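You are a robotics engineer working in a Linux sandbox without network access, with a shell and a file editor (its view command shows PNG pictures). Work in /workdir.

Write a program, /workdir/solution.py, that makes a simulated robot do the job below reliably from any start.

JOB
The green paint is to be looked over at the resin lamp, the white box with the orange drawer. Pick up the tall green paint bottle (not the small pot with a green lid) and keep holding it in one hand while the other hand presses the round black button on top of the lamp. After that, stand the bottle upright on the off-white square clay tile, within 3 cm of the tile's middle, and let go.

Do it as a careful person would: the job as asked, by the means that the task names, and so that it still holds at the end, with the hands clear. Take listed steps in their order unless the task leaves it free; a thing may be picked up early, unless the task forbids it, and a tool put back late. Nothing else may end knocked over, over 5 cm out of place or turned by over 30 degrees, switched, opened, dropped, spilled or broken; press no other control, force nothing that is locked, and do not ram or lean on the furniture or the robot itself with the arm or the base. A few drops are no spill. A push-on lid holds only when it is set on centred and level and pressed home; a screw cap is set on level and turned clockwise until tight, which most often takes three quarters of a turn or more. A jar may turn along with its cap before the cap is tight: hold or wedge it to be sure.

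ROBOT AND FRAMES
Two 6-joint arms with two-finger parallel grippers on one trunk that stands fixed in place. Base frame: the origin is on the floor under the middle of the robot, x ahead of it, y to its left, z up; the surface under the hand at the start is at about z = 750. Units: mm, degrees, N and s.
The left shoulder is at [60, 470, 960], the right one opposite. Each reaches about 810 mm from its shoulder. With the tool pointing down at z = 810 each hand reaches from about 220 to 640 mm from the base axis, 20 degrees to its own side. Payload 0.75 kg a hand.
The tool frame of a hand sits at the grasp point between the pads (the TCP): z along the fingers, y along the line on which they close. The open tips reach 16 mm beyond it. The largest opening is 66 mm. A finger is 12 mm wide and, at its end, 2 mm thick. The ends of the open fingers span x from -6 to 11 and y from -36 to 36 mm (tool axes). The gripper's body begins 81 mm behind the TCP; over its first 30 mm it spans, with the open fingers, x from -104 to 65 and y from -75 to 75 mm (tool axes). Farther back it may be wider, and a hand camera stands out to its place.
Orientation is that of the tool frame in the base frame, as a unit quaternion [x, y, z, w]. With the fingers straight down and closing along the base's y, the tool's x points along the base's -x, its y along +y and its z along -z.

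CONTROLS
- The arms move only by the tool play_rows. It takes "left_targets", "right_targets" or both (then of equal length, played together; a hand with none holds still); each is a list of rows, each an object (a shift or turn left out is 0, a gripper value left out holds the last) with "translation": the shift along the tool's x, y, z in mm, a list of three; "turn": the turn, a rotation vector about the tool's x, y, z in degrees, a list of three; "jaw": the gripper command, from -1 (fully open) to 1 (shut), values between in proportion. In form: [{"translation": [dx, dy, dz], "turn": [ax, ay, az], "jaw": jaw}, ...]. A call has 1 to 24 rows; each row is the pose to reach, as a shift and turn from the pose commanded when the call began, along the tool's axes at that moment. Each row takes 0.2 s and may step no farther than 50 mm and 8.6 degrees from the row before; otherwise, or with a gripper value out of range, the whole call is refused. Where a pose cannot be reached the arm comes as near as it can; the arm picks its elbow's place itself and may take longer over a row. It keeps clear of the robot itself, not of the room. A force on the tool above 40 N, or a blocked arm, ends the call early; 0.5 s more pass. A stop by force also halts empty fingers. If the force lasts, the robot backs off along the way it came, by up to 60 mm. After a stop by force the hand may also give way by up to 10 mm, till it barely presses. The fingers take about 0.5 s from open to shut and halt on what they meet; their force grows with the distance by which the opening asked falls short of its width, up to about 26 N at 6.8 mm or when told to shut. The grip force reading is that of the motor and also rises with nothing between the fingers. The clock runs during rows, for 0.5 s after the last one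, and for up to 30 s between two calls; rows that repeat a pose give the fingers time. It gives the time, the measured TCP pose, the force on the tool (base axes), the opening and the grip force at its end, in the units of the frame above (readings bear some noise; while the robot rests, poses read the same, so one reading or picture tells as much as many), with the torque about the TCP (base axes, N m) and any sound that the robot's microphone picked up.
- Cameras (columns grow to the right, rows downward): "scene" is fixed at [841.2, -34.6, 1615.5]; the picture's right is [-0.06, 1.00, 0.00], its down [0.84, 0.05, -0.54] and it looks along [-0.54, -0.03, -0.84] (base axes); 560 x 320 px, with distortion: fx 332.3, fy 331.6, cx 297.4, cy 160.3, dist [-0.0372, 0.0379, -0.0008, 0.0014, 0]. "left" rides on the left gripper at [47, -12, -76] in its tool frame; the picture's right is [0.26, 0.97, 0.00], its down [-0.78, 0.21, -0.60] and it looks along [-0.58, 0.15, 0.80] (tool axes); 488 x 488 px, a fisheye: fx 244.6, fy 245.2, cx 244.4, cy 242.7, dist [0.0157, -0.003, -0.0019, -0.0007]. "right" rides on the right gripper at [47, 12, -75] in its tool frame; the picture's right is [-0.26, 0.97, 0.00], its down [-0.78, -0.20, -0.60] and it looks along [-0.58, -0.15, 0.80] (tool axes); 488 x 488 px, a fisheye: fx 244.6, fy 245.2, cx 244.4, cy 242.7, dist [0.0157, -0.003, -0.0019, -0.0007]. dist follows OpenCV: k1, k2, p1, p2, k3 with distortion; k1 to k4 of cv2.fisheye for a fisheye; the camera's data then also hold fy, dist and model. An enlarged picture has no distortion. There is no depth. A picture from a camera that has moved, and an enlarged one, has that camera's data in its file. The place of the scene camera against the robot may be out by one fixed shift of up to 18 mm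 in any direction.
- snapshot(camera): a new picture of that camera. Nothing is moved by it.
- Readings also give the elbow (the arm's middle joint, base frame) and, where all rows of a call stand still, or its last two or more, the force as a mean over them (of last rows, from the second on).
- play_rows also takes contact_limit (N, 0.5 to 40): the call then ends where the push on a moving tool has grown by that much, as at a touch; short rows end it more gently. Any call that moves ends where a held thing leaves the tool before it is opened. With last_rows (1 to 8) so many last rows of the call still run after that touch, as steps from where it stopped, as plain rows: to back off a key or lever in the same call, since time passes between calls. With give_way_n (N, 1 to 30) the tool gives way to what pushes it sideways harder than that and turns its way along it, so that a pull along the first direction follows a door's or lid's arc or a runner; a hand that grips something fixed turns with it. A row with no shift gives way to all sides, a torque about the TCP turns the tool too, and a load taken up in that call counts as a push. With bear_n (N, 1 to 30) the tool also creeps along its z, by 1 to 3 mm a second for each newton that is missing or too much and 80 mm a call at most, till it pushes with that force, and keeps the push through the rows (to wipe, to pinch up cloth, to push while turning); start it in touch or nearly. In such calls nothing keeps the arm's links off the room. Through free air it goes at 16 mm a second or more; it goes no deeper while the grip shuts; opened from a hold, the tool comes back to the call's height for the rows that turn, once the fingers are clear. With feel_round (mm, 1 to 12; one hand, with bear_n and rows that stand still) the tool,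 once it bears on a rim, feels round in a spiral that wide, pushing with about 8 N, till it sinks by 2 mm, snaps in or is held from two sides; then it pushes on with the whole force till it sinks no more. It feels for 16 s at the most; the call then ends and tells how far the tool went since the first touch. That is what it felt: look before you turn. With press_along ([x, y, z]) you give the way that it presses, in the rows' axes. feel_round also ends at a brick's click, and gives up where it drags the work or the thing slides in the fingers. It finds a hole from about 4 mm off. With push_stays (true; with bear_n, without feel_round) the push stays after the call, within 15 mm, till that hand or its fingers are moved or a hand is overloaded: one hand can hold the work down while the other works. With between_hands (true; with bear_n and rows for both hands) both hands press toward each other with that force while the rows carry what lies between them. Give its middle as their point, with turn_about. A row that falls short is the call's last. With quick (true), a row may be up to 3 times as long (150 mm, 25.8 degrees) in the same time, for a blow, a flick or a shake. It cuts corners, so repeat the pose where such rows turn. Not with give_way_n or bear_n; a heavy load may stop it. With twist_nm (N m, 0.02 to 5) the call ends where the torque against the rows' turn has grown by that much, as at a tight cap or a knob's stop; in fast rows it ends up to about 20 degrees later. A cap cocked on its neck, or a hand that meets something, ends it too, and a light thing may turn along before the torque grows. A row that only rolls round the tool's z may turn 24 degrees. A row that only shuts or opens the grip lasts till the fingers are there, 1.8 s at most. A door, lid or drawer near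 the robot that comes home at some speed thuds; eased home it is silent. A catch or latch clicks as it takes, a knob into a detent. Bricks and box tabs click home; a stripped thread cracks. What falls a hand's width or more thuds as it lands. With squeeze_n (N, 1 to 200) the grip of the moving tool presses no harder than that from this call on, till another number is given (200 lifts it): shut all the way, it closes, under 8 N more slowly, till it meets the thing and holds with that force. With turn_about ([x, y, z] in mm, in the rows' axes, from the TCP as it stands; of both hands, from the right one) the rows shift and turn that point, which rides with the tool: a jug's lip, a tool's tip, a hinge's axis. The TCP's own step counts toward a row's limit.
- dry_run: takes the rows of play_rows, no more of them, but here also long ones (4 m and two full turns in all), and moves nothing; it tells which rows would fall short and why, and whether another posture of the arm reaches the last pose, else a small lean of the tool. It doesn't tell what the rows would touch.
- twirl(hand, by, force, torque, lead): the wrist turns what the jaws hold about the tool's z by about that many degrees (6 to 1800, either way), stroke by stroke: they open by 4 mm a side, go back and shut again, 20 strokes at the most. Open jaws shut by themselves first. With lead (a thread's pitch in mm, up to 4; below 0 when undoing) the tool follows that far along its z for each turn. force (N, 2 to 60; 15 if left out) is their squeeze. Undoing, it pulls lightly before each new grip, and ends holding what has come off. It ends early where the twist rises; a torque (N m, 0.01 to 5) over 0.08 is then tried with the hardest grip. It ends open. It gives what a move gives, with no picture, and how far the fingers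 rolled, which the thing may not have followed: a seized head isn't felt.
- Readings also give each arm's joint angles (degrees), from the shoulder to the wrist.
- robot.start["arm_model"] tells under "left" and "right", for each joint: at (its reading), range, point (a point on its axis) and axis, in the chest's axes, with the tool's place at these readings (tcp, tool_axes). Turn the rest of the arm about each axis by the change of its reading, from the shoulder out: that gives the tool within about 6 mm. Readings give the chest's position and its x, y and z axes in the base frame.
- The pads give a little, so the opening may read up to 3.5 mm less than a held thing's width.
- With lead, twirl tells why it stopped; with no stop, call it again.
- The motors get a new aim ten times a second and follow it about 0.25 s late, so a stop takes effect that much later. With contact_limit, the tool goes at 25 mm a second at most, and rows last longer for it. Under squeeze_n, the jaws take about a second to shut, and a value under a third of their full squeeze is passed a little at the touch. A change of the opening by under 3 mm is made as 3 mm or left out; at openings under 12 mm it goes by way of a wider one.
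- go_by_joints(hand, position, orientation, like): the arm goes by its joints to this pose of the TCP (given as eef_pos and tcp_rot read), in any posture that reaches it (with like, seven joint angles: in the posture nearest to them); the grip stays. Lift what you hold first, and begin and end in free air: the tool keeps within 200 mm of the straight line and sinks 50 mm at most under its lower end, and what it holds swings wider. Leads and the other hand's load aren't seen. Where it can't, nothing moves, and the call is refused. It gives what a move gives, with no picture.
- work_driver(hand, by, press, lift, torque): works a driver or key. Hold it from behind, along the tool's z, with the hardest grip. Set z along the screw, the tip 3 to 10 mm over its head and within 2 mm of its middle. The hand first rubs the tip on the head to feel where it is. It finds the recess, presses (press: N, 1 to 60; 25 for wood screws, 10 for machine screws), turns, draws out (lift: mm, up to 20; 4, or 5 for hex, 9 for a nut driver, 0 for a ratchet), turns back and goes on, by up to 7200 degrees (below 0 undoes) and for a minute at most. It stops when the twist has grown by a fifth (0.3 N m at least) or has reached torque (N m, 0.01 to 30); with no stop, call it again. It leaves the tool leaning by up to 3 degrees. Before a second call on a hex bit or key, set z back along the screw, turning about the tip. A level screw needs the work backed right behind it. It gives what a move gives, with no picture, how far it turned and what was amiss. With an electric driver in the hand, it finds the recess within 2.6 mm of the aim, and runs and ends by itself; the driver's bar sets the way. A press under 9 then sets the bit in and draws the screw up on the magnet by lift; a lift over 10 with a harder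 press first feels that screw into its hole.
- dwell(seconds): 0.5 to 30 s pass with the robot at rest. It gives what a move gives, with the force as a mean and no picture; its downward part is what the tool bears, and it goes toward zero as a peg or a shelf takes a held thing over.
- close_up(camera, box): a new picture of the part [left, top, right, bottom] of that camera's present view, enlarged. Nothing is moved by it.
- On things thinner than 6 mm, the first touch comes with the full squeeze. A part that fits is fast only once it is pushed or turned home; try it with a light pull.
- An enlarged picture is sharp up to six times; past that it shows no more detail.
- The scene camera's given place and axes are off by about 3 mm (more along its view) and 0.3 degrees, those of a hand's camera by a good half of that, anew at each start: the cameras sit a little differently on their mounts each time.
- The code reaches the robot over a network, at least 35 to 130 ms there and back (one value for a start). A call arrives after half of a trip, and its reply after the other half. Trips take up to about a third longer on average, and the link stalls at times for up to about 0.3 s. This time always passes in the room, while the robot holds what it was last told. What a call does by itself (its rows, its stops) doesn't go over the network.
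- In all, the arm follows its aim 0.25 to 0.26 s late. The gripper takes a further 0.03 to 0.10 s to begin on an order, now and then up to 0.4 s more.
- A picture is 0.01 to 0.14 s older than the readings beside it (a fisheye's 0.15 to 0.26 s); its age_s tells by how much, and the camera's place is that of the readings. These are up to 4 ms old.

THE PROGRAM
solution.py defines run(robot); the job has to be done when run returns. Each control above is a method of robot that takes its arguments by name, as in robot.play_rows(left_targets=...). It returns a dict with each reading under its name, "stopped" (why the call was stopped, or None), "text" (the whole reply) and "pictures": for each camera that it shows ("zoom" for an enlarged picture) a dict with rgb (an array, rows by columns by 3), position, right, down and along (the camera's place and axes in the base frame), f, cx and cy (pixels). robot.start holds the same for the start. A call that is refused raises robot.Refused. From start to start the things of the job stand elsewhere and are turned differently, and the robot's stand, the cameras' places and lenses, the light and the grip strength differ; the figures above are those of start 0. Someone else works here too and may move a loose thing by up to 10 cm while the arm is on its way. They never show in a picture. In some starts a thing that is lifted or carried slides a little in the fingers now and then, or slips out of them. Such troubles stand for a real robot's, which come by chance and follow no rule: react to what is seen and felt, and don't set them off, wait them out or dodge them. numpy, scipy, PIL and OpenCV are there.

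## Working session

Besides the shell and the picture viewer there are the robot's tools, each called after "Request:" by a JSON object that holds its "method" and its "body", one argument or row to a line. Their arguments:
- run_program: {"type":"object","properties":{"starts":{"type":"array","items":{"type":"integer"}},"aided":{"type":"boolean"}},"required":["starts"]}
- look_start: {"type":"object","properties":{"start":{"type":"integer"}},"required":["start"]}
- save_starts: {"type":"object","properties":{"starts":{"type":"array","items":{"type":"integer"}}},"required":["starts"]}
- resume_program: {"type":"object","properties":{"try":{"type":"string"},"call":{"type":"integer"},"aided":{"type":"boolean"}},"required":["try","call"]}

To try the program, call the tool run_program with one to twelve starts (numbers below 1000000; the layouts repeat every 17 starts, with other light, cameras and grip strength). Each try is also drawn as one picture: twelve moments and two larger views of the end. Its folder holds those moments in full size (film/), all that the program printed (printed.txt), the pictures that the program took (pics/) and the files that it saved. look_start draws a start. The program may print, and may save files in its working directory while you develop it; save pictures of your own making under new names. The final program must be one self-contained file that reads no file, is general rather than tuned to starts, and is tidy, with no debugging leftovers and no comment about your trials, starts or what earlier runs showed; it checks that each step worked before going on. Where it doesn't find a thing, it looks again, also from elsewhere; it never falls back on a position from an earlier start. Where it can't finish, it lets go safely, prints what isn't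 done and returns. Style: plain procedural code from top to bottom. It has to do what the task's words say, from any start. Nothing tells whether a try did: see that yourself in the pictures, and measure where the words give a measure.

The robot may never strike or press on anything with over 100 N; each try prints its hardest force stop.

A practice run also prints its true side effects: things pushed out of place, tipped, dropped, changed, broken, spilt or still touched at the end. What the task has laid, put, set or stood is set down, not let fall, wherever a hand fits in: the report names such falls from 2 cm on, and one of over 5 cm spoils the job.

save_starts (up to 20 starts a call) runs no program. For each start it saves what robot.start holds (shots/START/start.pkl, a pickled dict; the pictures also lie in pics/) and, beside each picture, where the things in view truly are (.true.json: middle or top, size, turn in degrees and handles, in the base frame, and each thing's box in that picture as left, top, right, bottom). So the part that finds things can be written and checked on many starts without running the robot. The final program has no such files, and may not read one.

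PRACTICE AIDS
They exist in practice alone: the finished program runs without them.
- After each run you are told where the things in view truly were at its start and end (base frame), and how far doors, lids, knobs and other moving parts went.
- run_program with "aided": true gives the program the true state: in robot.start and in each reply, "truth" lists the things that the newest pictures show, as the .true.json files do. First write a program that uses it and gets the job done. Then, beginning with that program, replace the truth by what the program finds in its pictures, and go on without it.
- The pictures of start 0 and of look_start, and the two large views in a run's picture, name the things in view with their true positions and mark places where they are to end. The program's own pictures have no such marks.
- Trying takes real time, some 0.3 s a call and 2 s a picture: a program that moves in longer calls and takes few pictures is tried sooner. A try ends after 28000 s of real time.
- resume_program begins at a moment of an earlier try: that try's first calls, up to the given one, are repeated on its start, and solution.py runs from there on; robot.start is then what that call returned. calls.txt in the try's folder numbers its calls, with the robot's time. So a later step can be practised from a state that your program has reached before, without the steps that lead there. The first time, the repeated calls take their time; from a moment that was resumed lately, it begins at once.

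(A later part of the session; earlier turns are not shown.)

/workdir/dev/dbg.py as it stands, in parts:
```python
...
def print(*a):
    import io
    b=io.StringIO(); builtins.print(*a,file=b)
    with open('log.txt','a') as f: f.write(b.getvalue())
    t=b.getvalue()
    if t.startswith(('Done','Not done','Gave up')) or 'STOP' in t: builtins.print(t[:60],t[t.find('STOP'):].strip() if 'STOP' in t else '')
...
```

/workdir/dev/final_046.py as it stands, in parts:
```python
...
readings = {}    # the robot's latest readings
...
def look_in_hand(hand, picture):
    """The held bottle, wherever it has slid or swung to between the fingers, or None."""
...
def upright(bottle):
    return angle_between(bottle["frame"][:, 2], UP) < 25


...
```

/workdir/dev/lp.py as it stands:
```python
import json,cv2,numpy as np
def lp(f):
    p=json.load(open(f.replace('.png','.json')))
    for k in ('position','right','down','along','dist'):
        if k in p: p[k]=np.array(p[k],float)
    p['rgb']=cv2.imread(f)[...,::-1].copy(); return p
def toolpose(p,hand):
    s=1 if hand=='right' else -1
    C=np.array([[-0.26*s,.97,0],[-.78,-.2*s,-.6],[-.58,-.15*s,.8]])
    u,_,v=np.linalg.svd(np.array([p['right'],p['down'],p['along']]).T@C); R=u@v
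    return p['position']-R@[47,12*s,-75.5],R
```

Request:
{"method": "run_program", "body": {
  "starts": [6001,6002,6003,6004,6005,6006,6007,6008,6009,6010,6011,6012]
}}

```text
start 6001: the program ran to its end; ended at 79 s after 63 calls; force stops 0; side effects: none; picture: runs/047_start6001/film.png
truly, at the start (base frame, mm): acrylic paint bottle middle [287.0, -163.0, 799.0], turned -135.0 degrees; resin lamp button middle [685.0, -130.0, 843.0], slid to -0.0 (shut 0.0, open 2.0); dry clay tile middle [395.0, 61.0, 754.0], turned -158.0 degrees; lid middle [287.0, -163.0, 846.0], turned -135.0 degrees; clay disc middle [511.0, 70.0, 754.0], turned -90.0 degrees; clay disc middle [510.0, 140.0, 754.0], turned -90.0 degrees; rinsing cup middle [575.0, 22.0, 788.0], turned -90.0 degrees; yellow clay ball middle [616.0, 100.0, 763.0]; pink polymer clay slab middle [510.0, -220.0, 754.0], turned -84.0 degrees; green paint pot lid middle [699.0, 119.0, 779.0], turned -90.0 degrees; resin lamp drawer middle [683.0, -80.0, 774.0], slid to 0.0 (shut 0.0, open 100.0); green paint pot middle [699.0, 119.0, 765.0], turned -90.0 degrees; resin pot lid middle [722.0, 59.0, 779.0], turned -90.0 degrees; resin pot middle [722.0, 59.0, 765.0], turned -90.0 degrees; red paint pot lid middle [688.0, 242.0, 779.0], turned -90.0 degrees; resin lamp middle [720.0, -80.0, 795.0], turned -90.0 degrees
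truly, at the end (base frame, mm): acrylic paint bottle middle [399.0, 57.0, 807.0], turned -114.0 degrees; resin lamp button middle [685.0, -130.0, 843.0], slid to -0.0 (shut 0.0, open 2.0); dry clay tile middle [395.0, 61.0, 754.0], turned -158.0 degrees; lid middle [399.0, 57.0, 854.0], turned -114.0 degrees; clay disc middle [510.0, 140.0, 754.0], turned -90.0 degrees; clay disc middle [511.0, 70.0, 754.0], turned -90.0 degrees; rinsing cup middle [575.0, 22.0, 788.0], turned -90.0 degrees; yellow clay ball middle [616.0, 100.0, 763.0]; clay roller crank middle [616.0, -443.0, 874.0], turned to 0.0 degrees (shut 0.0, open 360.0); green paint pot lid middle [699.0, 119.0, 779.0], turned -90.0 degrees; red paint pot lid middle [688.0, 242.0, 779.0], turned -90.0 degrees; green paint pot middle [699.0, 119.0, 765.0], turned -90.0 degrees; red paint pot middle [688.0, 242.0, 765.0], turned -90.0 degrees; ribbed modelling tool middle [562.0, 423.0, 754.0], turned -160.0 degrees; blue paint pot lid middle [728.0, 188.0, 779.0], turned -90.0 degrees; resin pot lid middle [722.0, 59.0, 779.0], turned -90.0 degrees
truly, parts that move: resin lamp button slides from 0 (shut) to 2 (open) mm: -0 at the start, -0 to 1.5 on the way, -0 at the end; resin lamp drawer slides from 0 (shut) to 100 (open) mm: 0 at the start, 0 to 0 on the way, 0 at the end; clay roller crank turns from 0 (shut) to 360 (open) degrees: 0 at the start, 0 to 0 on the way, 0 at the end
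Done.

start 6002: the program ran to its end; ended at 85 s after 66 calls; force stops 0; side effects: none; picture: runs/047_start6002/film.png
truly, at the start (base frame, mm): acrylic paint bottle middle [287.0, -180.0, 799.0], turned 161.0 degrees; resin lamp button middle [685.0, -180.0, 843.0], slid to -0.0 (shut 0.0, open 2.0); dry clay tile middle [405.0, 31.0, 754.0], turned 53.0 degrees; lid middle [287.0, -180.0, 846.0], turned 161.0 degrees; clay disc middle [511.0, 21.0, 754.0], turned -90.0 degrees; clay disc middle [510.0, 91.0, 754.0], turned -90.0 degrees; rinsing cup middle [575.0, -28.0, 788.0], turned -90.0 degrees; yellow clay ball middle [616.0, 50.0, 763.0]; pink polymer clay slab middle [510.0, -270.0, 754.0], turned -84.0 degrees; green paint pot lid middle [699.0, 69.0, 779.0], turned -90.0 degrees; clay roller crank middle [616.0, -493.0, 874.0], turned to 0.0 degrees (shut 0.0, open 360.0); green paint pot middle [699.0, 69.0, 765.0], turned -90.0 degrees; back roller middle [644.0, -445.0, 855.0], turned to 0.0 degrees (shut 0.0, open 360.0); resin lamp drawer middle [683.0, -130.0, 774.0], slid to 0.0 (shut 0.0, open 100.0); resin pot lid middle [722.0, 9.0, 779.0], turned -90.0 degrees; red paint pot lid middle [688.0, 192.0, 779.0], turned -90.0 degrees
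truly, at the end (base frame, mm): acrylic paint bottle middle [408.0, 27.0, 807.0], turned 177.0 degrees; resin lamp button middle [685.0, -180.0, 843.0], slid to -0.0 (shut 0.0, open 2.0); dry clay tile middle [405.0, 31.0, 754.0], turned 52.0 degrees; lid middle [407.0, 26.0, 854.0], turned 177.0 degrees; clay disc middle [510.0, 91.0, 754.0], turned -90.0 degrees; clay disc middle [511.0, 21.0, 754.0], turned -90.0 degrees; rinsing cup middle [575.0, -28.0, 788.0], turned -90.0 degrees; yellow clay ball middle [616.0, 50.0, 763.0]; clay roller crank middle [616.0, -493.0, 874.0], turned to 0.0 degrees (shut 0.0, open 360.0); red paint pot lid middle [688.0, 192.0, 779.0], turned -90.0 degrees; green paint pot lid middle [699.0, 69.0, 779.0], turned -90.0 degrees; back roller middle [644.0, -445.0, 855.0], turned to 0.0 degrees (shut 0.0, open 360.0); red paint pot middle [688.0, 192.0, 765.0], turned -90.0 degrees; ribbed modelling tool middle [562.0, 374.0, 754.0], turned -160.0 degrees; green paint pot middle [699.0, 69.0, 765.0], turned -90.0 degrees; blue paint pot lid middle [728.0, 138.0, 779.0], turned -90.0 degrees
truly, parts that move: resin lamp button slides from 0 (shut) to 2 (open) mm: -0 at the start, -0 to 1.5 on the way, -0 at the end; clay roller crank turns from 0 (shut) to 360 (open) degrees: 0 at the start, 0 to 0 on the way, 0 at the end; back roller turns from 0 (shut) to 360 (open) degrees: 0 at the start, 0 to 0 on the way, 0 at the end; resin lamp drawer slides from 0 (shut) to 100 (open) mm: 0 at the start, 0 to 0 on the way, 0 at the end
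Done.

start 6003: the program ran to its end; ended at 85 s after 71 calls; force stops 0; side effects: none; picture: runs/047_start6003/film.png
truly, at the start (base frame, mm): acrylic paint bottle middle [267.0, -155.0, 799.0], turned -82.0 degrees; resin lamp button middle [685.0, -180.0, 843.0], slid to -0.0 (shut 0.0, open 2.0); dry clay tile middle [236.0, -72.0, 754.0], turned 167.0 degrees; lid middle [267.0, -155.0, 846.0], turned -82.0 degrees; clay roller crank middle [616.0, -493.0, 874.0], turned to 0.0 degrees (shut 0.0, open 360.0); clay disc middle [511.0, 20.0, 754.0], turned -90.0 degrees; clay disc middle [510.0, 90.0, 754.0], turned -90.0 degrees; back roller middle [644.0, -445.0, 855.0], turned to 0.0 degrees (shut 0.0, open 360.0); rinsing cup middle [575.0, -28.0, 788.0], turned -90.0 degrees; pink polymer clay slab middle [510.0, -270.0, 754.0], turned -84.0 degrees; yellow clay ball middle [616.0, 50.0, 763.0]; sponge middle [635.0, -265.0, 766.0]; green paint pot lid middle [699.0, 69.0, 779.0], turned -90.0 degrees; green paint pot middle [699.0, 69.0, 765.0], turned -90.0 degrees; resin pot lid middle [722.0, 9.0, 779.0], turned -90.0 degrees; resin lamp drawer middle [683.0, -130.0, 774.0], slid to 0.0 (shut 0.0, open 100.0)
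truly, at the end (base frame, mm): acrylic paint bottle middle [236.0, -78.0, 807.0], turned -116.0 degrees; resin lamp button middle [685.0, -180.0, 843.0], slid to -0.0 (shut 0.0, open 2.0); dry clay tile middle [236.0, -72.0, 754.0], turned 167.0 degrees; lid middle [236.0, -78.0, 854.0], turned -116.0 degrees; clay disc middle [511.0, 20.0, 754.0], turned -90.0 degrees; clay disc middle [510.0, 90.0, 754.0], turned -90.0 degrees; rinsing cup middle [575.0, -28.0, 788.0], turned -90.0 degrees; clay roller crank middle [616.0, -493.0, 874.0], turned to 0.0 degrees (shut 0.0, open 360.0); yellow clay ball middle [616.0, 50.0, 763.0]; back roller middle [644.0, -445.0, 855.0], turned to 0.0 degrees (shut 0.0, open 360.0); pink polymer clay slab middle [510.0, -270.0, 754.0], turned -84.0 degrees; resin lamp drawer middle [683.0, -130.0, 774.0], slid to 0.0 (shut 0.0, open 100.0); green paint pot lid middle [699.0, 69.0, 779.0], turned -90.0 degrees; green paint pot middle [699.0, 69.0, 765.0], turned -90.0 degrees
truly, parts that move: resin lamp button slides from 0 (shut) to 2 (open) mm: -0 at the start, -0 to 1.5 on the way, -0 at the end; clay roller crank turns from 0 (shut) to 360 (open) degrees: 0 at the start, 0 to 0 on the way, 0 at the end; back roller turns from 0 (shut) to 360 (open) degrees: 0 at the start, 0 to 0 on the way, 0 at the end; resin lamp drawer slides from 0 (shut) to 100 (open) mm: 0 at the start, 0 to 0 on the way, 0 at the end
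Done.

start 6004: the program ran to its end; ended at 87 s after 65 calls; force stops 0; side effects: none; picture: runs/047_start6004/film.png
truly, at the start (base frame, mm): acrylic paint bottle middle [376.0, -130.0, 799.0], turned 0.0 degrees; resin lamp button middle [685.0, -130.0, 843.0], slid to -0.0 (shut 0.0, open 2.0); dry clay tile middle [394.0, 61.0, 754.0], turned -36.0 degrees; lid middle [376.0, -130.0, 846.0], turned 0.0 degrees; clay disc middle [510.0, 141.0, 754.0], turned -90.0 degrees; clay disc middle [511.0, 71.0, 754.0], turned -90.0 degrees; pink polymer clay slab middle [510.0, -220.0, 754.0], turned -84.0 degrees; rinsing cup middle [575.0, 22.0, 788.0], turned -90.0 degrees; clay roller crank middle [616.0, -443.0, 874.0], turned to 0.0 degrees (shut 0.0, open 360.0); yellow clay ball middle [616.0, 100.0, 763.0]; back roller middle [644.0, -395.0, 855.0], turned to 0.0 degrees (shut 0.0, open 360.0); sponge middle [635.0, -215.0, 766.0]
truly, at the end (base frame, mm): acrylic paint bottle middle [398.0, 58.0, 807.0], turned 12.0 degrees; resin lamp button middle [685.0, -130.0, 843.0], slid to -0.0 (shut 0.0, open 2.0); dry clay tile middle [394.0, 61.0, 754.0], turned -36.0 degrees; lid middle [397.0, 57.0, 854.0], turned 12.0 degrees; clay disc middle [510.0, 141.0, 754.0], turned -90.0 degrees; clay disc middle [511.0, 71.0, 754.0], turned -90.0 degrees; rinsing cup middle [575.0, 22.0, 788.0], turned -90.0 degrees; yellow clay ball middle [616.0, 100.0, 763.0]; clay roller crank middle [616.0, -443.0, 874.0], turned to 0.0 degrees (shut 0.0, open 360.0); back roller middle [644.0, -395.0, 855.0], turned to 0.0 degrees (shut 0.0, open 360.0); green paint pot lid middle [699.0, 119.0, 779.0], turned -90.0 degrees; red paint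 pot lid middle [688.0, 242.0, 779.0], turned -90.0 degrees; green paint pot middle [699.0, 119.0, 765.0], turned -90.0 degrees; red paint pot middle [688.0, 242.0, 765.0], turned -90.0 degrees; ribbed modelling tool middle [562.0, 424.0, 754.0], turned -160.0 degrees; blue paint pot lid middle [728.0, 188.0, 779.0], turned -90.0 degrees
truly, parts that move: resin lamp button slides from 0 (shut) to 2 (open) mm: -0 at the start, -0 to 1.5 on the way, -0 at the end; clay roller crank turns from 0 (shut) to 360 (open) degrees: 0 at the start, 0 to 0 on the way, 0 at the end; back roller turns from 0 (shut) to 360 (open) degrees: 0 at the start, 0 to 0 on the way, 0 at the end; resin lamp drawer slides from 0 (shut) to 100 (open) mm: 0 at the start, 0 to 0 on the way, 0 at the end
Done.

start 6005: the program ran to its end; ended at 80 s after 63 calls; force stops 0; side effects: none; picture: runs/047_start6005/film.png
truly, at the start (base frame, mm): acrylic paint bottle middle [355.0, -69.0, 799.0], turned -1.0 degrees; resin lamp button middle [685.0, -130.0, 843.0], slid to -0.0 (shut 0.0, open 2.0); dry clay tile middle [408.0, 52.0, 754.0], turned 49.0 degrees; lid middle [355.0, -69.0, 846.0], turned -1.0 degrees; pink polymer clay slab middle [510.0, -220.0, 754.0], turned -84.0 degrees; clay disc middle [511.0, 70.0, 754.0], turned -90.0 degrees; clay disc middle [510.0, 140.0, 754.0], turned -90.0 degrees; rinsing cup middle [575.0, 22.0, 788.0], turned -90.0 degrees; sponge middle [635.0, -215.0, 766.0]; clay roller crank middle [616.0, -443.0, 874.0], turned to 0.0 degrees (shut 0.0, open 360.0)
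truly, at the end (base frame, mm): acrylic paint bottle middle [410.0, 47.0, 807.0], turned 16.0 degrees; resin lamp button middle [685.0, -130.0, 843.0], slid to -0.0 (shut 0.0, open 2.0); dry clay tile middle [408.0, 52.0, 754.0], turned 50.0 degrees; lid middle [410.0, 46.0, 854.0], turned 16.0 degrees; clay disc middle [510.0, 140.0, 754.0], turned -90.0 degrees; clay disc middle [511.0, 70.0, 754.0], turned -90.0 degrees; rinsing cup middle [575.0, 22.0, 788.0], turned -90.0 degrees; yellow clay ball middle [616.0, 100.0, 763.0]; clay roller crank middle [616.0, -443.0, 874.0], turned to 0.0 degrees (shut 0.0, open 360.0); green paint pot lid middle [699.0, 119.0, 779.0], turned -90.0 degrees; back roller middle [644.0, -395.0, 855.0], turned to 0.0 degrees (shut 0.0, open 360.0); red paint pot lid middle [688.0, 242.0, 779.0], turned -90.0 degrees; green paint pot middle [699.0, 119.0, 765.0], turned -90.0 degrees; red paint pot middle [688.0, 242.0, 765.0], turned -90.0 degrees; resin pot lid middle [722.0, 59.0, 779.0], turned -90.0 degrees; ribbed modelling tool middle [562.0, 423.0, 754.0], turned -160.0 degrees
truly, parts that move: resin lamp button slides from 0 (shut) to 2 (open) mm: -0 at the start, -0 to 1.5 on the way, -0 at the end; clay roller crank turns from 0 (shut) to 360 (open) degrees: 0 at the start, 0 to 0 on the way, 0 at the end; back roller turns from 0 (shut) to 360 (open) degrees: 0 at the start, 0 to 0 on the way, 0 at the end; resin lamp drawer slides from 0 (shut) to 100 (open) mm: 0 at the start, 0 to 0 on the way, 0 at the end
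Done.

start 6006: the program ran to its end; ended at 86 s after 69 calls; force stops 0; side effects: none; picture: runs/047_start6006/film.png
truly, at the start (base frame, mm): acrylic paint bottle middle [366.0, 28.0, 799.0], turned 67.0 degrees; resin lamp button middle [635.0, -80.0, 843.0], slid to -0.0 (shut 0.0, open 2.0); dry clay tile middle [266.0, -49.0, 754.0], turned -144.0 degrees; lid middle [366.0, 28.0, 846.0], turned 67.0 degrees; pink polymer clay slab middle [460.0, -170.0, 754.0], turned -84.0 degrees; clay disc middle [461.0, 120.0, 754.0], turned -90.0 degrees; clay disc middle [460.0, 190.0, 754.0], turned -90.0 degrees; rinsing cup middle [525.0, 72.0, 788.0], turned -90.0 degrees; sponge middle [585.0, -165.0, 766.0]; back roller middle [594.0, -345.0, 855.0], turned to 0.0 degrees (shut 0.0, open 360.0); yellow clay ball middle [566.0, 150.0, 763.0]; clay roller crank middle [566.0, -393.0, 874.0], turned to 0.0 degrees (shut 0.0, open 360.0); resin lamp drawer middle [633.0, -30.0, 774.0], slid to 0.0 (shut 0.0, open 100.0); resin lamp middle [670.0, -30.0, 795.0], turned -90.0 degrees; green paint pot lid middle [649.0, 169.0, 779.0], turned -90.0 degrees; green paint pot middle [649.0, 169.0, 765.0], turned -90.0 degrees
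truly, at the end (base frame, mm): acrylic paint bottle middle [273.0, -57.0, 807.0], turned 47.0 degrees; resin lamp button middle [635.0, -80.0, 843.0], slid to -0.0 (shut 0.0, open 2.0); dry clay tile middle [266.0, -49.0, 754.0], turned -144.0 degrees; lid middle [273.0, -57.0, 854.0], turned 47.0 degrees; clay disc middle [461.0, 120.0, 754.0], turned -90.0 degrees; rinsing cup middle [525.0, 72.0, 788.0], turned -90.0 degrees; clay roller crank middle [566.0, -393.0, 874.0], turned to 0.0 degrees (shut 0.0, open 360.0); clay disc middle [460.0, 190.0, 754.0], turned -90.0 degrees; pink polymer clay slab middle [460.0, -170.0, 754.0], turned -84.0 degrees; back roller middle [594.0, -345.0, 855.0], turned to 0.0 degrees (shut 0.0, open 360.0); yellow clay ball middle [566.0, 150.0, 763.0]; resin lamp drawer middle [633.0, -30.0, 774.0], slid to 0.0 (shut 0.0, open 100.0); sponge middle [585.0, -165.0, 766.0]; green paint pot lid middle [649.0, 169.0, 779.0], turned -90.0 degrees; resin lamp middle [670.0, -30.0, 795.0], turned -90.0 degrees; green paint pot middle [649.0, 169.0, 765.0], turned -90.0 degrees
truly, parts that move: resin lamp button slides from 0 (shut) to 2 (open) mm: -0 at the start, -0 to 1.5 on the way, -0 at the end; back roller turns from 0 (shut) to 360 (open) degrees: 0 at the start, 0 to 0 on the way, 0 at the end; clay roller crank turns from 0 (shut) to 360 (open) degrees: 0 at the start, 0 to 0 on the way, 0 at the end; resin lamp drawer slides from 0 (shut) to 100 (open) mm: 0 at the start, 0 to 0 on the way, 0 at the end
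Done.

start 6007: the program ran to its end; ended at 80 s after 67 calls; force stops 0; side effects: none; picture: runs/047_start6007/film.png
truly, at the start (base frame, mm): acrylic paint bottle middle [361.0, -162.0, 799.0], turned -8.0 degrees; resin lamp button middle [635.0, -130.0, 843.0], slid to -0.0 (shut 0.0, open 2.0); dry clay tile middle [279.0, -69.0, 754.0], turned -128.0 degrees; lid middle [361.0, -162.0, 846.0], turned -8.0 degrees; clay roller crank middle [566.0, -443.0, 874.0], turned to 0.0 degrees (shut 0.0, open 360.0); back roller middle [594.0, -395.0, 855.0], turned to 0.0 degrees (shut 0.0, open 360.0); pink polymer clay slab middle [460.0, -220.0, 754.0], turned -84.0 degrees; clay disc middle [461.0, 70.0, 754.0], turned -90.0 degrees; clay disc middle [460.0, 140.0, 754.0], turned -90.0 degrees; sponge middle [585.0, -215.0, 766.0]; rinsing cup middle [525.0, 22.0, 788.0], turned -90.0 degrees; yellow clay ball middle [566.0, 100.0, 763.0]; resin lamp drawer middle [633.0, -80.0, 774.0], slid to 0.0 (shut 0.0, open 100.0); resin lamp middle [670.0, -80.0, 795.0], turned -90.0 degrees
truly, at the end (base frame, mm): acrylic paint bottle middle [277.0, -77.0, 807.0], turned -29.0 degrees; resin lamp button middle [635.0, -130.0, 843.0], slid to -0.0 (shut 0.0, open 2.0); dry clay tile middle [279.0, -69.0, 754.0], turned -128.0 degrees; lid middle [277.0, -77.0, 854.0], turned -29.0 degrees; clay disc middle [461.0, 70.0, 754.0], turned -90.0 degrees; clay disc middle [460.0, 140.0, 754.0], turned -90.0 degrees; rinsing cup middle [525.0, 22.0, 788.0], turned -90.0 degrees; clay roller crank middle [566.0, -443.0, 874.0], turned to 0.0 degrees (shut 0.0, open 360.0); back roller middle [594.0, -395.0, 855.0], turned to 0.0 degrees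 (shut 0.0, open 360.0); yellow clay ball middle [566.0, 100.0, 763.0]; pink polymer clay slab middle [460.0, -220.0, 754.0], turned -84.0 degrees; resin lamp drawer middle [633.0, -80.0, 774.0], slid to 0.0 (shut 0.0, open 100.0); green paint pot lid middle [649.0, 119.0, 779.0], turned -90.0 degrees; green paint pot middle [649.0, 119.0, 765.0], turned -90.0 degrees; sponge middle [585.0, -215.0, 766.0]; resin lamp middle [670.0, -80.0, 795.0], turned -90.0 degrees
truly, parts that move: resin lamp button slides from 0 (shut) to 2 (open) mm: -0 at the start, -0 to 1.5 on the way, -0 at the end; clay roller crank turns from 0 (shut) to 360 (open) degrees: 0 at the start, 0 to 0 on the way, 0 at the end; back roller turns from 0 (shut) to 360 (open) degrees: 0 at the start, 0 to 0 on the way, 0 at the end; resin lamp drawer slides from 0 (shut) to 100 (open) mm: 0 at the start, 0 to 0 on the way, 0 at the end
Done.

start 6008: the program ran to its end; ended at 104 s after 99 calls; force stops 0; side effects: none; picture: runs/047_start6008/film.png
truly, at the start (base frame, mm): acrylic paint bottle middle [417.0, 25.0, 799.0], turned -4.0 degrees; resin lamp button middle [685.0, -130.0, 843.0], slid to -0.0 (shut 0.0, open 2.0); dry clay tile middle [309.0, 113.0, 754.0], turned 77.0 degrees; lid middle [417.0, 25.0, 846.0], turned -4.0 degrees; clay disc middle [510.0, 141.0, 754.0], turned -90.0 degrees; clay disc middle [511.0, 71.0, 754.0], turned -90.0 degrees; pink polymer clay slab middle [510.0, -220.0, 754.0], turned -84.0 degrees; rinsing cup middle [575.0, 22.0, 788.0], turned -90.0 degrees; yellow clay ball middle [616.0, 100.0, 763.0]; sponge middle [635.0, -215.0, 766.0]
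truly, at the end (base frame, mm): acrylic paint bottle middle [314.0, 105.0, 807.0], turned -8.0 degrees; resin lamp button middle [685.0, -130.0, 843.0], slid to -0.0 (shut 0.0, open 2.0); dry clay tile middle [309.0, 113.0, 754.0], turned 77.0 degrees; lid middle [314.0, 105.0, 854.0], turned -8.0 degrees; clay disc middle [510.0, 141.0, 754.0], turned -90.0 degrees; clay disc middle [511.0, 71.0, 754.0], turned -90.0 degrees; clay roller crank middle [616.0, -443.0, 874.0], turned to 0.0 degrees (shut 0.0, open 360.0); rinsing cup middle [575.0, 22.0, 788.0], turned -90.0 degrees; back roller middle [644.0, -395.0, 855.0], turned to 0.0 degrees (shut 0.0, open 360.0); yellow clay ball middle [616.0, 100.0, 763.0]; ribbed modelling tool middle [562.0, 424.0, 754.0], turned -160.0 degrees; pink polymer clay slab middle [510.0, -220.0, 754.0], turned -84.0 degrees; red paint pot lid middle [688.0, 242.0, 779.0], turned -90.0 degrees; red paint pot middle [688.0, 242.0, 765.0], turned -90.0 degrees; green paint pot lid middle [699.0, 119.0, 779.0], turned -90.0 degrees; green paint pot middle [699.0, 119.0, 765.0], turned -90.0 degrees
truly, parts that move: resin lamp button slides from 0 (shut) to 2 (open) mm: -0 at the start, -0 to 1.5 on the way, -0 at the end; clay roller crank turns from 0 (shut) to 360 (open) degrees: 0 at the start, 0 to 0 on the way, 0 at the end; back roller turns from 0 (shut) to 360 (open) degrees: 0 at the start, 0 to 0 on the way, 0 at the end; pink booklet cover turns from 0 (shut) to 178 (open) degrees: -0 at the start, -0 to -0 on the way, -0 at the end; resin lamp drawer slides from 0 (shut) to 100 (open) mm: 0 at the start, 0 to 0 on the way, 0 at the end
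Done.

start 6009: the program ran to its end; ended at 79 s after 65 calls; force stops 0; side effects: none; picture: runs/047_start6009/film.png
truly, at the start (base frame, mm): acrylic paint bottle middle [311.0, -121.0, 799.0], turned -22.0 degrees; resin lamp button middle [685.0, -180.0, 843.0], slid to -0.0 (shut 0.0, open 2.0); dry clay tile middle [411.0, 10.0, 754.0], turned 38.0 degrees; lid middle [311.0, -121.0, 846.0], turned -22.0 degrees; clay roller crank middle [616.0, -493.0, 874.0], turned to 0.0 degrees (shut 0.0, open 360.0); pink polymer clay slab middle [510.0, -270.0, 754.0], turned -84.0 degrees; back roller middle [644.0, -445.0, 855.0], turned to 0.0 degrees (shut 0.0, open 360.0); clay disc middle [511.0, 21.0, 754.0], turned -90.0 degrees; clay disc middle [510.0, 91.0, 754.0], turned -90.0 degrees; rinsing cup middle [575.0, -28.0, 788.0], turned -90.0 degrees; sponge middle [635.0, -265.0, 766.0]; yellow clay ball middle [616.0, 50.0, 763.0]; resin lamp drawer middle [683.0, -130.0, 774.0], slid to 0.0 (shut 0.0, open 100.0); green paint pot lid middle [699.0, 69.0, 779.0], turned -90.0 degrees; resin lamp middle [720.0, -130.0, 795.0], turned -90.0 degrees; green paint pot middle [699.0, 69.0, 765.0], turned -90.0 degrees
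truly, at the end (base frame, mm): acrylic paint bottle middle [415.0, 7.0, 807.0], turned -3.0 degrees; resin lamp button middle [685.0, -180.0, 843.0], slid to -0.0 (shut 0.0, open 2.0); dry clay tile middle [411.0, 10.0, 754.0], turned 38.0 degrees; lid middle [415.0, 6.0, 854.0], turned -3.0 degrees; clay disc middle [510.0, 91.0, 754.0], turned -90.0 degrees; clay disc middle [511.0, 21.0, 754.0], turned -90.0 degrees; rinsing cup middle [575.0, -28.0, 788.0], turned -90.0 degrees; yellow clay ball middle [616.0, 50.0, 763.0]; clay roller crank middle [616.0, -493.0, 874.0], turned to 0.0 degrees (shut 0.0, open 360.0); green paint pot lid middle [699.0, 69.0, 779.0], turned -90.0 degrees; red paint pot lid middle [688.0, 192.0, 779.0], turned -90.0 degrees; back roller middle [644.0, -445.0, 855.0], turned to 0.0 degrees (shut 0.0, open 360.0); green paint pot middle [699.0, 69.0, 765.0], turned -90.0 degrees; red paint pot middle [688.0, 192.0, 765.0], turned -90.0 degrees; ribbed modelling tool middle [562.0, 374.0, 754.0], turned -160.0 degrees; blue paint pot lid middle [728.0, 138.0, 779.0], turned -90.0 degrees
truly, parts that move: resin lamp button slides from 0 (shut) to 2 (open) mm: -0 at the start, -0 to 1.5 on the way, -0 at the end; clay roller crank turns from 0 (shut) to 360 (open) degrees: 0 at the start, 0 to 0 on the way, 0 at the end; back roller turns from 0 (shut) to 360 (open) degrees: 0 at the start, 0 to 0 on the way, 0 at the end; resin lamp drawer slides from 0 (shut) to 100 (open) mm: 0 at the start, 0 to 0 on the way, 0 at the end
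Done.

start 6010: the program ran to its end; ended at 82 s after 67 calls; force stops 0; side effects: none; picture: runs/047_start6010/film.png
truly, at the start (base frame, mm): acrylic paint bottle middle [306.0, -25.0, 799.0], turned 126.0 degrees; resin lamp button middle [685.0, -130.0, 843.0], slid to -0.0 (shut 0.0, open 2.0); dry clay tile middle [252.0, 74.0, 754.0], turned 63.0 degrees; lid middle [306.0, -25.0, 846.0], turned 126.0 degrees; clay disc middle [511.0, 70.0, 754.0], turned -90.0 degrees; clay disc middle [510.0, 140.0, 754.0], turned -90.0 degrees; rinsing cup middle [575.0, 22.0, 788.0], turned -90.0 degrees; pink polymer clay slab middle [510.0, -220.0, 754.0], turned -84.0 degrees; yellow clay ball middle [616.0, 100.0, 763.0]; clay roller crank middle [616.0, -443.0, 874.0], turned to 0.0 degrees (shut 0.0, open 360.0); back roller middle [644.0, -395.0, 855.0], turned to 0.0 degrees (shut 0.0, open 360.0); sponge middle [635.0, -215.0, 766.0]; green paint pot lid middle [699.0, 119.0, 779.0], turned -90.0 degrees; green paint pot middle [699.0, 119.0, 765.0], turned -90.0 degrees
truly, at the end (base frame, mm): acrylic paint bottle middle [253.0, 67.0, 807.0], turned 104.0 degrees; resin lamp button middle [685.0, -130.0, 843.0], slid to -0.0 (shut 0.0, open 2.0); dry clay tile middle [253.0, 74.0, 754.0], turned 63.0 degrees; lid middle [253.0, 67.0, 854.0], turned 104.0 degrees; clay disc middle [510.0, 140.0, 754.0], turned -90.0 degrees; clay disc middle [511.0, 70.0, 754.0], turned -90.0 degrees; clay roller crank middle [616.0, -443.0, 874.0], turned to 0.0 degrees (shut 0.0, open 360.0); rinsing cup middle [575.0, 22.0, 788.0], turned -90.0 degrees; back roller middle [644.0, -395.0, 855.0], turned to 0.0 degrees (shut 0.0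, open 360.0); yellow clay ball middle [616.0, 100.0, 763.0]; pink polymer clay slab middle [510.0, -220.0, 754.0], turned -84.0 degrees; ribbed modelling tool middle [562.0, 423.0, 754.0], turned -160.0 degrees; red paint pot lid middle [688.0, 242.0, 779.0], turned -90.0 degrees; green paint pot lid middle [699.0, 119.0, 779.0], turned -90.0 degrees
truly, parts that move: resin lamp button slides from 0 (shut) to 2 (open) mm: -0 at the start, -0 to 1.5 on the way, -0 at the end; clay roller crank turns from 0 (shut) to 360 (open) degrees: 0 at the start, 0 to 0 on the way, 0 at the end; back roller turns from 0 (shut) to 360 (open) degrees: 0 at the start, 0 to 0 on the way, 0 at the end; resin lamp drawer slides from 0 (shut) to 100 (open) mm: 0 at the start, 0 to 0 on the way, 0 at the end
Done.

start 6011: the program ran to its end; ended at 195 s after 146 calls; force stops 0; side effects: none; picture: runs/047_start6011/film.png
truly, at the start (base frame, mm): acrylic paint bottle middle [328.0, -152.0, 799.0], turned 150.0 degrees; resin lamp button middle [685.0, -130.0, 843.0], slid to -0.0 (shut 0.0, open 2.0); dry clay tile middle [350.0, -9.0, 754.0], turned -177.0 degrees; lid middle [328.0, -152.0, 846.0], turned 150.0 degrees; clay roller crank middle [616.0, -443.0, 874.0], turned to 0.0 degrees (shut 0.0, open 360.0); back roller middle [644.0, -395.0, 855.0], turned to 0.0 degrees (shut 0.0, open 360.0); clay disc middle [511.0, 71.0, 754.0], turned -90.0 degrees; clay disc middle [510.0, 141.0, 754.0], turned -90.0 degrees; rinsing cup middle [575.0, 22.0, 788.0], turned -90.0 degrees; pink polymer clay slab middle [510.0, -220.0, 754.0], turned -84.0 degrees; yellow clay ball middle [616.0, 100.0, 763.0]; sponge middle [635.0, -215.0, 766.0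]; green paint pot lid middle [699.0, 119.0, 779.0], turned -90.0 degrees; resin lamp drawer middle [683.0, -80.0, 774.0], slid to 0.0 (shut 0.0, open 100.0); green paint pot middle [699.0, 119.0, 765.0], turned -90.0 degrees; resin pot lid middle [722.0, 59.0, 779.0], turned -90.0 degrees
truly, at the end (base frame, mm): acrylic paint bottle middle [351.0, -15.0, 807.0], turned 157.0 degrees; resin lamp button middle [685.0, -130.0, 843.0], slid to -0.0 (shut 0.0, open 2.0); dry clay tile middle [350.0, -9.0, 754.0], turned -177.0 degrees; lid middle [352.0, -15.0, 854.0], turned 157.0 degrees; clay disc middle [510.0, 141.0, 754.0], turned -90.0 degrees; clay disc middle [511.0, 71.0, 754.0], turned -90.0 degrees; rinsing cup middle [575.0, 22.0, 788.0], turned -90.0 degrees; yellow clay ball middle [616.0, 100.0, 763.0]; clay roller crank middle [616.0, -443.0, 874.0], turned to 0.0 degrees (shut 0.0, open 360.0); back roller middle [644.0, -395.0, 855.0], turned to 0.0 degrees (shut 0.0, open 360.0); green paint pot lid middle [699.0, 119.0, 779.0], turned -90.0 degrees; red paint pot lid middle [688.0, 242.0, 779.0], turned -90.0 degrees; green paint pot middle [699.0, 119.0, 765.0], turned -90.0 degrees; red paint pot middle [688.0, 242.0, 765.0], turned -90.0 degrees; resin pot lid middle [722.0, 59.0, 779.0], turned -90.0 degrees; blue paint pot lid middle [728.0, 188.0, 779.0], turned -90.0 degrees
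truly, parts that move: resin lamp button slides from 0 (shut) to 2 (open) mm: -0 at the start, -0 to 1.5 on the way, -0 at the end; clay roller crank turns from 0 (shut) to 360 (open) degrees: 0 at the start, 0 to 0 on the way, 0 at the end; back roller turns from 0 (shut) to 360 (open) degrees: 0 at the start, 0 to 0 on the way, 0 at the end; resin lamp drawer slides from 0 (shut) to 100 (open) mm: 0 at the start, 0 to 0 on the way, 0 at the end; pink booklet cover turns from 0 (shut) to 178 (open) degrees: -0 at the start, -0 to -0 on the way, -0 at the end
Done.

start 6012: the program ran to its end; ended at 84 s after 65 calls; force stops 0; side effects: none; picture: runs/047_start6012/film.png
truly, at the start (base frame, mm): acrylic paint bottle middle [316.0, -67.0, 799.0], turned 45.0 degrees; resin lamp button middle [685.0, -180.0, 843.0], slid to -0.0 (shut 0.0, open 2.0); dry clay tile middle [369.0, 47.0, 754.0], turned -50.0 degrees; lid middle [316.0, -67.0, 846.0], turned 45.0 degrees; clay disc middle [510.0, 90.0, 754.0], turned -90.0 degrees; clay disc middle [511.0, 20.0, 754.0], turned -90.0 degrees; pink polymer clay slab middle [510.0, -270.0, 754.0], turned -84.0 degrees; rinsing cup middle [575.0, -28.0, 788.0], turned -90.0 degrees; clay roller crank middle [616.0, -493.0, 874.0], turned to 0.0 degrees (shut 0.0, open 360.0); back roller middle [644.0, -445.0, 855.0], turned to 0.0 degrees (shut 0.0, open 360.0); sponge middle [635.0, -265.0, 766.0]; yellow clay ball middle [616.0, 50.0, 763.0]; resin lamp drawer middle [683.0, -130.0, 774.0], slid to 0.0 (shut 0.0, open 100.0); green paint pot lid middle [699.0, 69.0, 779.0], turned -90.0 degrees; red paint pot lid middle [688.0, 192.0, 779.0], turned -90.0 degrees; green paint pot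 middle [699.0, 69.0, 765.0], turned -90.0 degrees
truly, at the end (base frame, mm): acrylic paint bottle middle [370.0, 43.0, 807.0], turned 54.0 degrees; resin lamp button middle [685.0, -180.0, 843.0], slid to -0.0 (shut 0.0, open 2.0); dry clay tile middle [369.0, 47.0, 754.0], turned -50.0 degrees; lid middle [369.0, 42.0, 854.0], turned 54.0 degrees; clay disc middle [510.0, 90.0, 754.0], turned -90.0 degrees; clay disc middle [511.0, 20.0, 754.0], turned -90.0 degrees; rinsing cup middle [575.0, -28.0, 788.0], turned -90.0 degrees; yellow clay ball middle [616.0, 50.0, 763.0]; clay roller crank middle [616.0, -493.0, 874.0], turned to 0.0 degrees (shut 0.0, open 360.0); back roller middle [644.0, -445.0, 855.0], turned to 0.0 degrees (shut 0.0, open 360.0); ribbed modelling tool middle [562.0, 373.0, 754.0], turned -160.0 degrees; red paint pot lid middle [688.0, 192.0, 779.0], turned -90.0 degrees; red paint pot middle [688.0, 192.0, 765.0], turned -90.0 degrees; green paint pot lid middle [699.0, 69.0, 779.0], turned -90.0 degrees; pink polymer clay slab middle [510.0, -270.0, 754.0], turned -84.0 degrees; green paint pot middle [699.0, 69.0, 765.0], turned -90.0 degrees
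truly, parts that move: resin lamp button slides from 0 (shut) to 2 (open) mm: -0 at the start, -0 to 1.5 on the way, -0 at the end; clay roller crank turns from 0 (shut) to 360 (open) degrees: 0 at the start, 0 to 0 on the way, 0 at the end; back roller turns from 0 (shut) to 360 (open) degrees: 0 at the start, 0 to 0 on the way, 0 at the end; resin lamp drawer slides from 0 (shut) to 100 (open) mm: 0 at the start, 0 to 0 on the way, 0 at the end
Done.
```

```bash
cd /workdir && export OMP_NUM_THREADS=1 && cat > dev/held.py <<'E'
"""Where along the bottle the left hand holds it, in each saved hand picture (L: bottle lying, -: not in hand)."""
import sys,glob; sys.path.insert(0,'dev'); sys.path.insert(0,'.')
import numpy as np, importlib.util
spec=importlib.util.spec_from_file_location('S','dev/final_046.py'); S=importlib.util.module_from_spec(spec); spec.loader.exec_module(S)
from lp import lp, toolpose
from scipy.spatial.transform import Rotation
for d in sorted(glob.glob(f'runs/{sys.argv[1]}_*')):
    out=[]
    for f in sorted(glob.glob(d+'/pics/*_left.png'))[1:]:
        p=lp(f); pos,R=toolpose(p,'left')
        S.readings.update({'left_eef_pos':pos,'left_tcp_rot':Rotation.from_matrix(R).as_quat(),'left_width':32})
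        b=S.look_in_hand('left',p)
        loc=None if b is None else b['frame'].T@(pos-b['foot'])
        out.append('-' if b is None or np.linalg.norm(loc[:2])>18 else '%.0f%s'%(loc[2],'' if S.upright(b) else 'L'))
    print(d[5:],' '.join(out))
E
python3 dev/held.py 046; python3 dev/held.py 047
```

```text
046_start5002 - - - 46 44 44 44 44 44 44 -
046_start5011 - - - 45 46 46 46 45 46 46 -
047_start6001 - - - 45 45 45 45 45 45 45 -
047_start6002 - - - 43 42 42 45 45 45 45 -
047_start6003 - - - 44 43 43 43 43 43 43 -
047_start6004 - - - 43 43 43 43 43 43 43 -
047_start6005 - - - 44 44 44 44 43 43 44 -
047_start6006 - - - 43 43 43 42 43 43 43 -
047_start6007 - - - 47 47 47 48 48 48 48 -
047_start6008 - - - 43 67 67 70 69 69 69 -
047_start6009 - - - 46 46 46 46 46 46 46 -
047_start6010 - - - 47 46 46 46 46 46 45 -
047_start6011 - - - 43 - - - - 49L - - - - 48L 47L 54 59 59 59 59 -
047_start6012 - - - 45 45 45 45 45 45 45 -
```

```bash
cd /workdir && cmp solution.py dev/final_046.py && echo same; wc -l solution.py; ls runs | tail -15
```

```text
same
897 solution.py
045_start5012
046_start5002
046_start5011
047_start6001
047_start6002
047_start6003
047_start6004
047_start6005
047_start6006
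047_start6007
047_start6008
047_start6009
047_start6010
047_start6011
047_start6012
```

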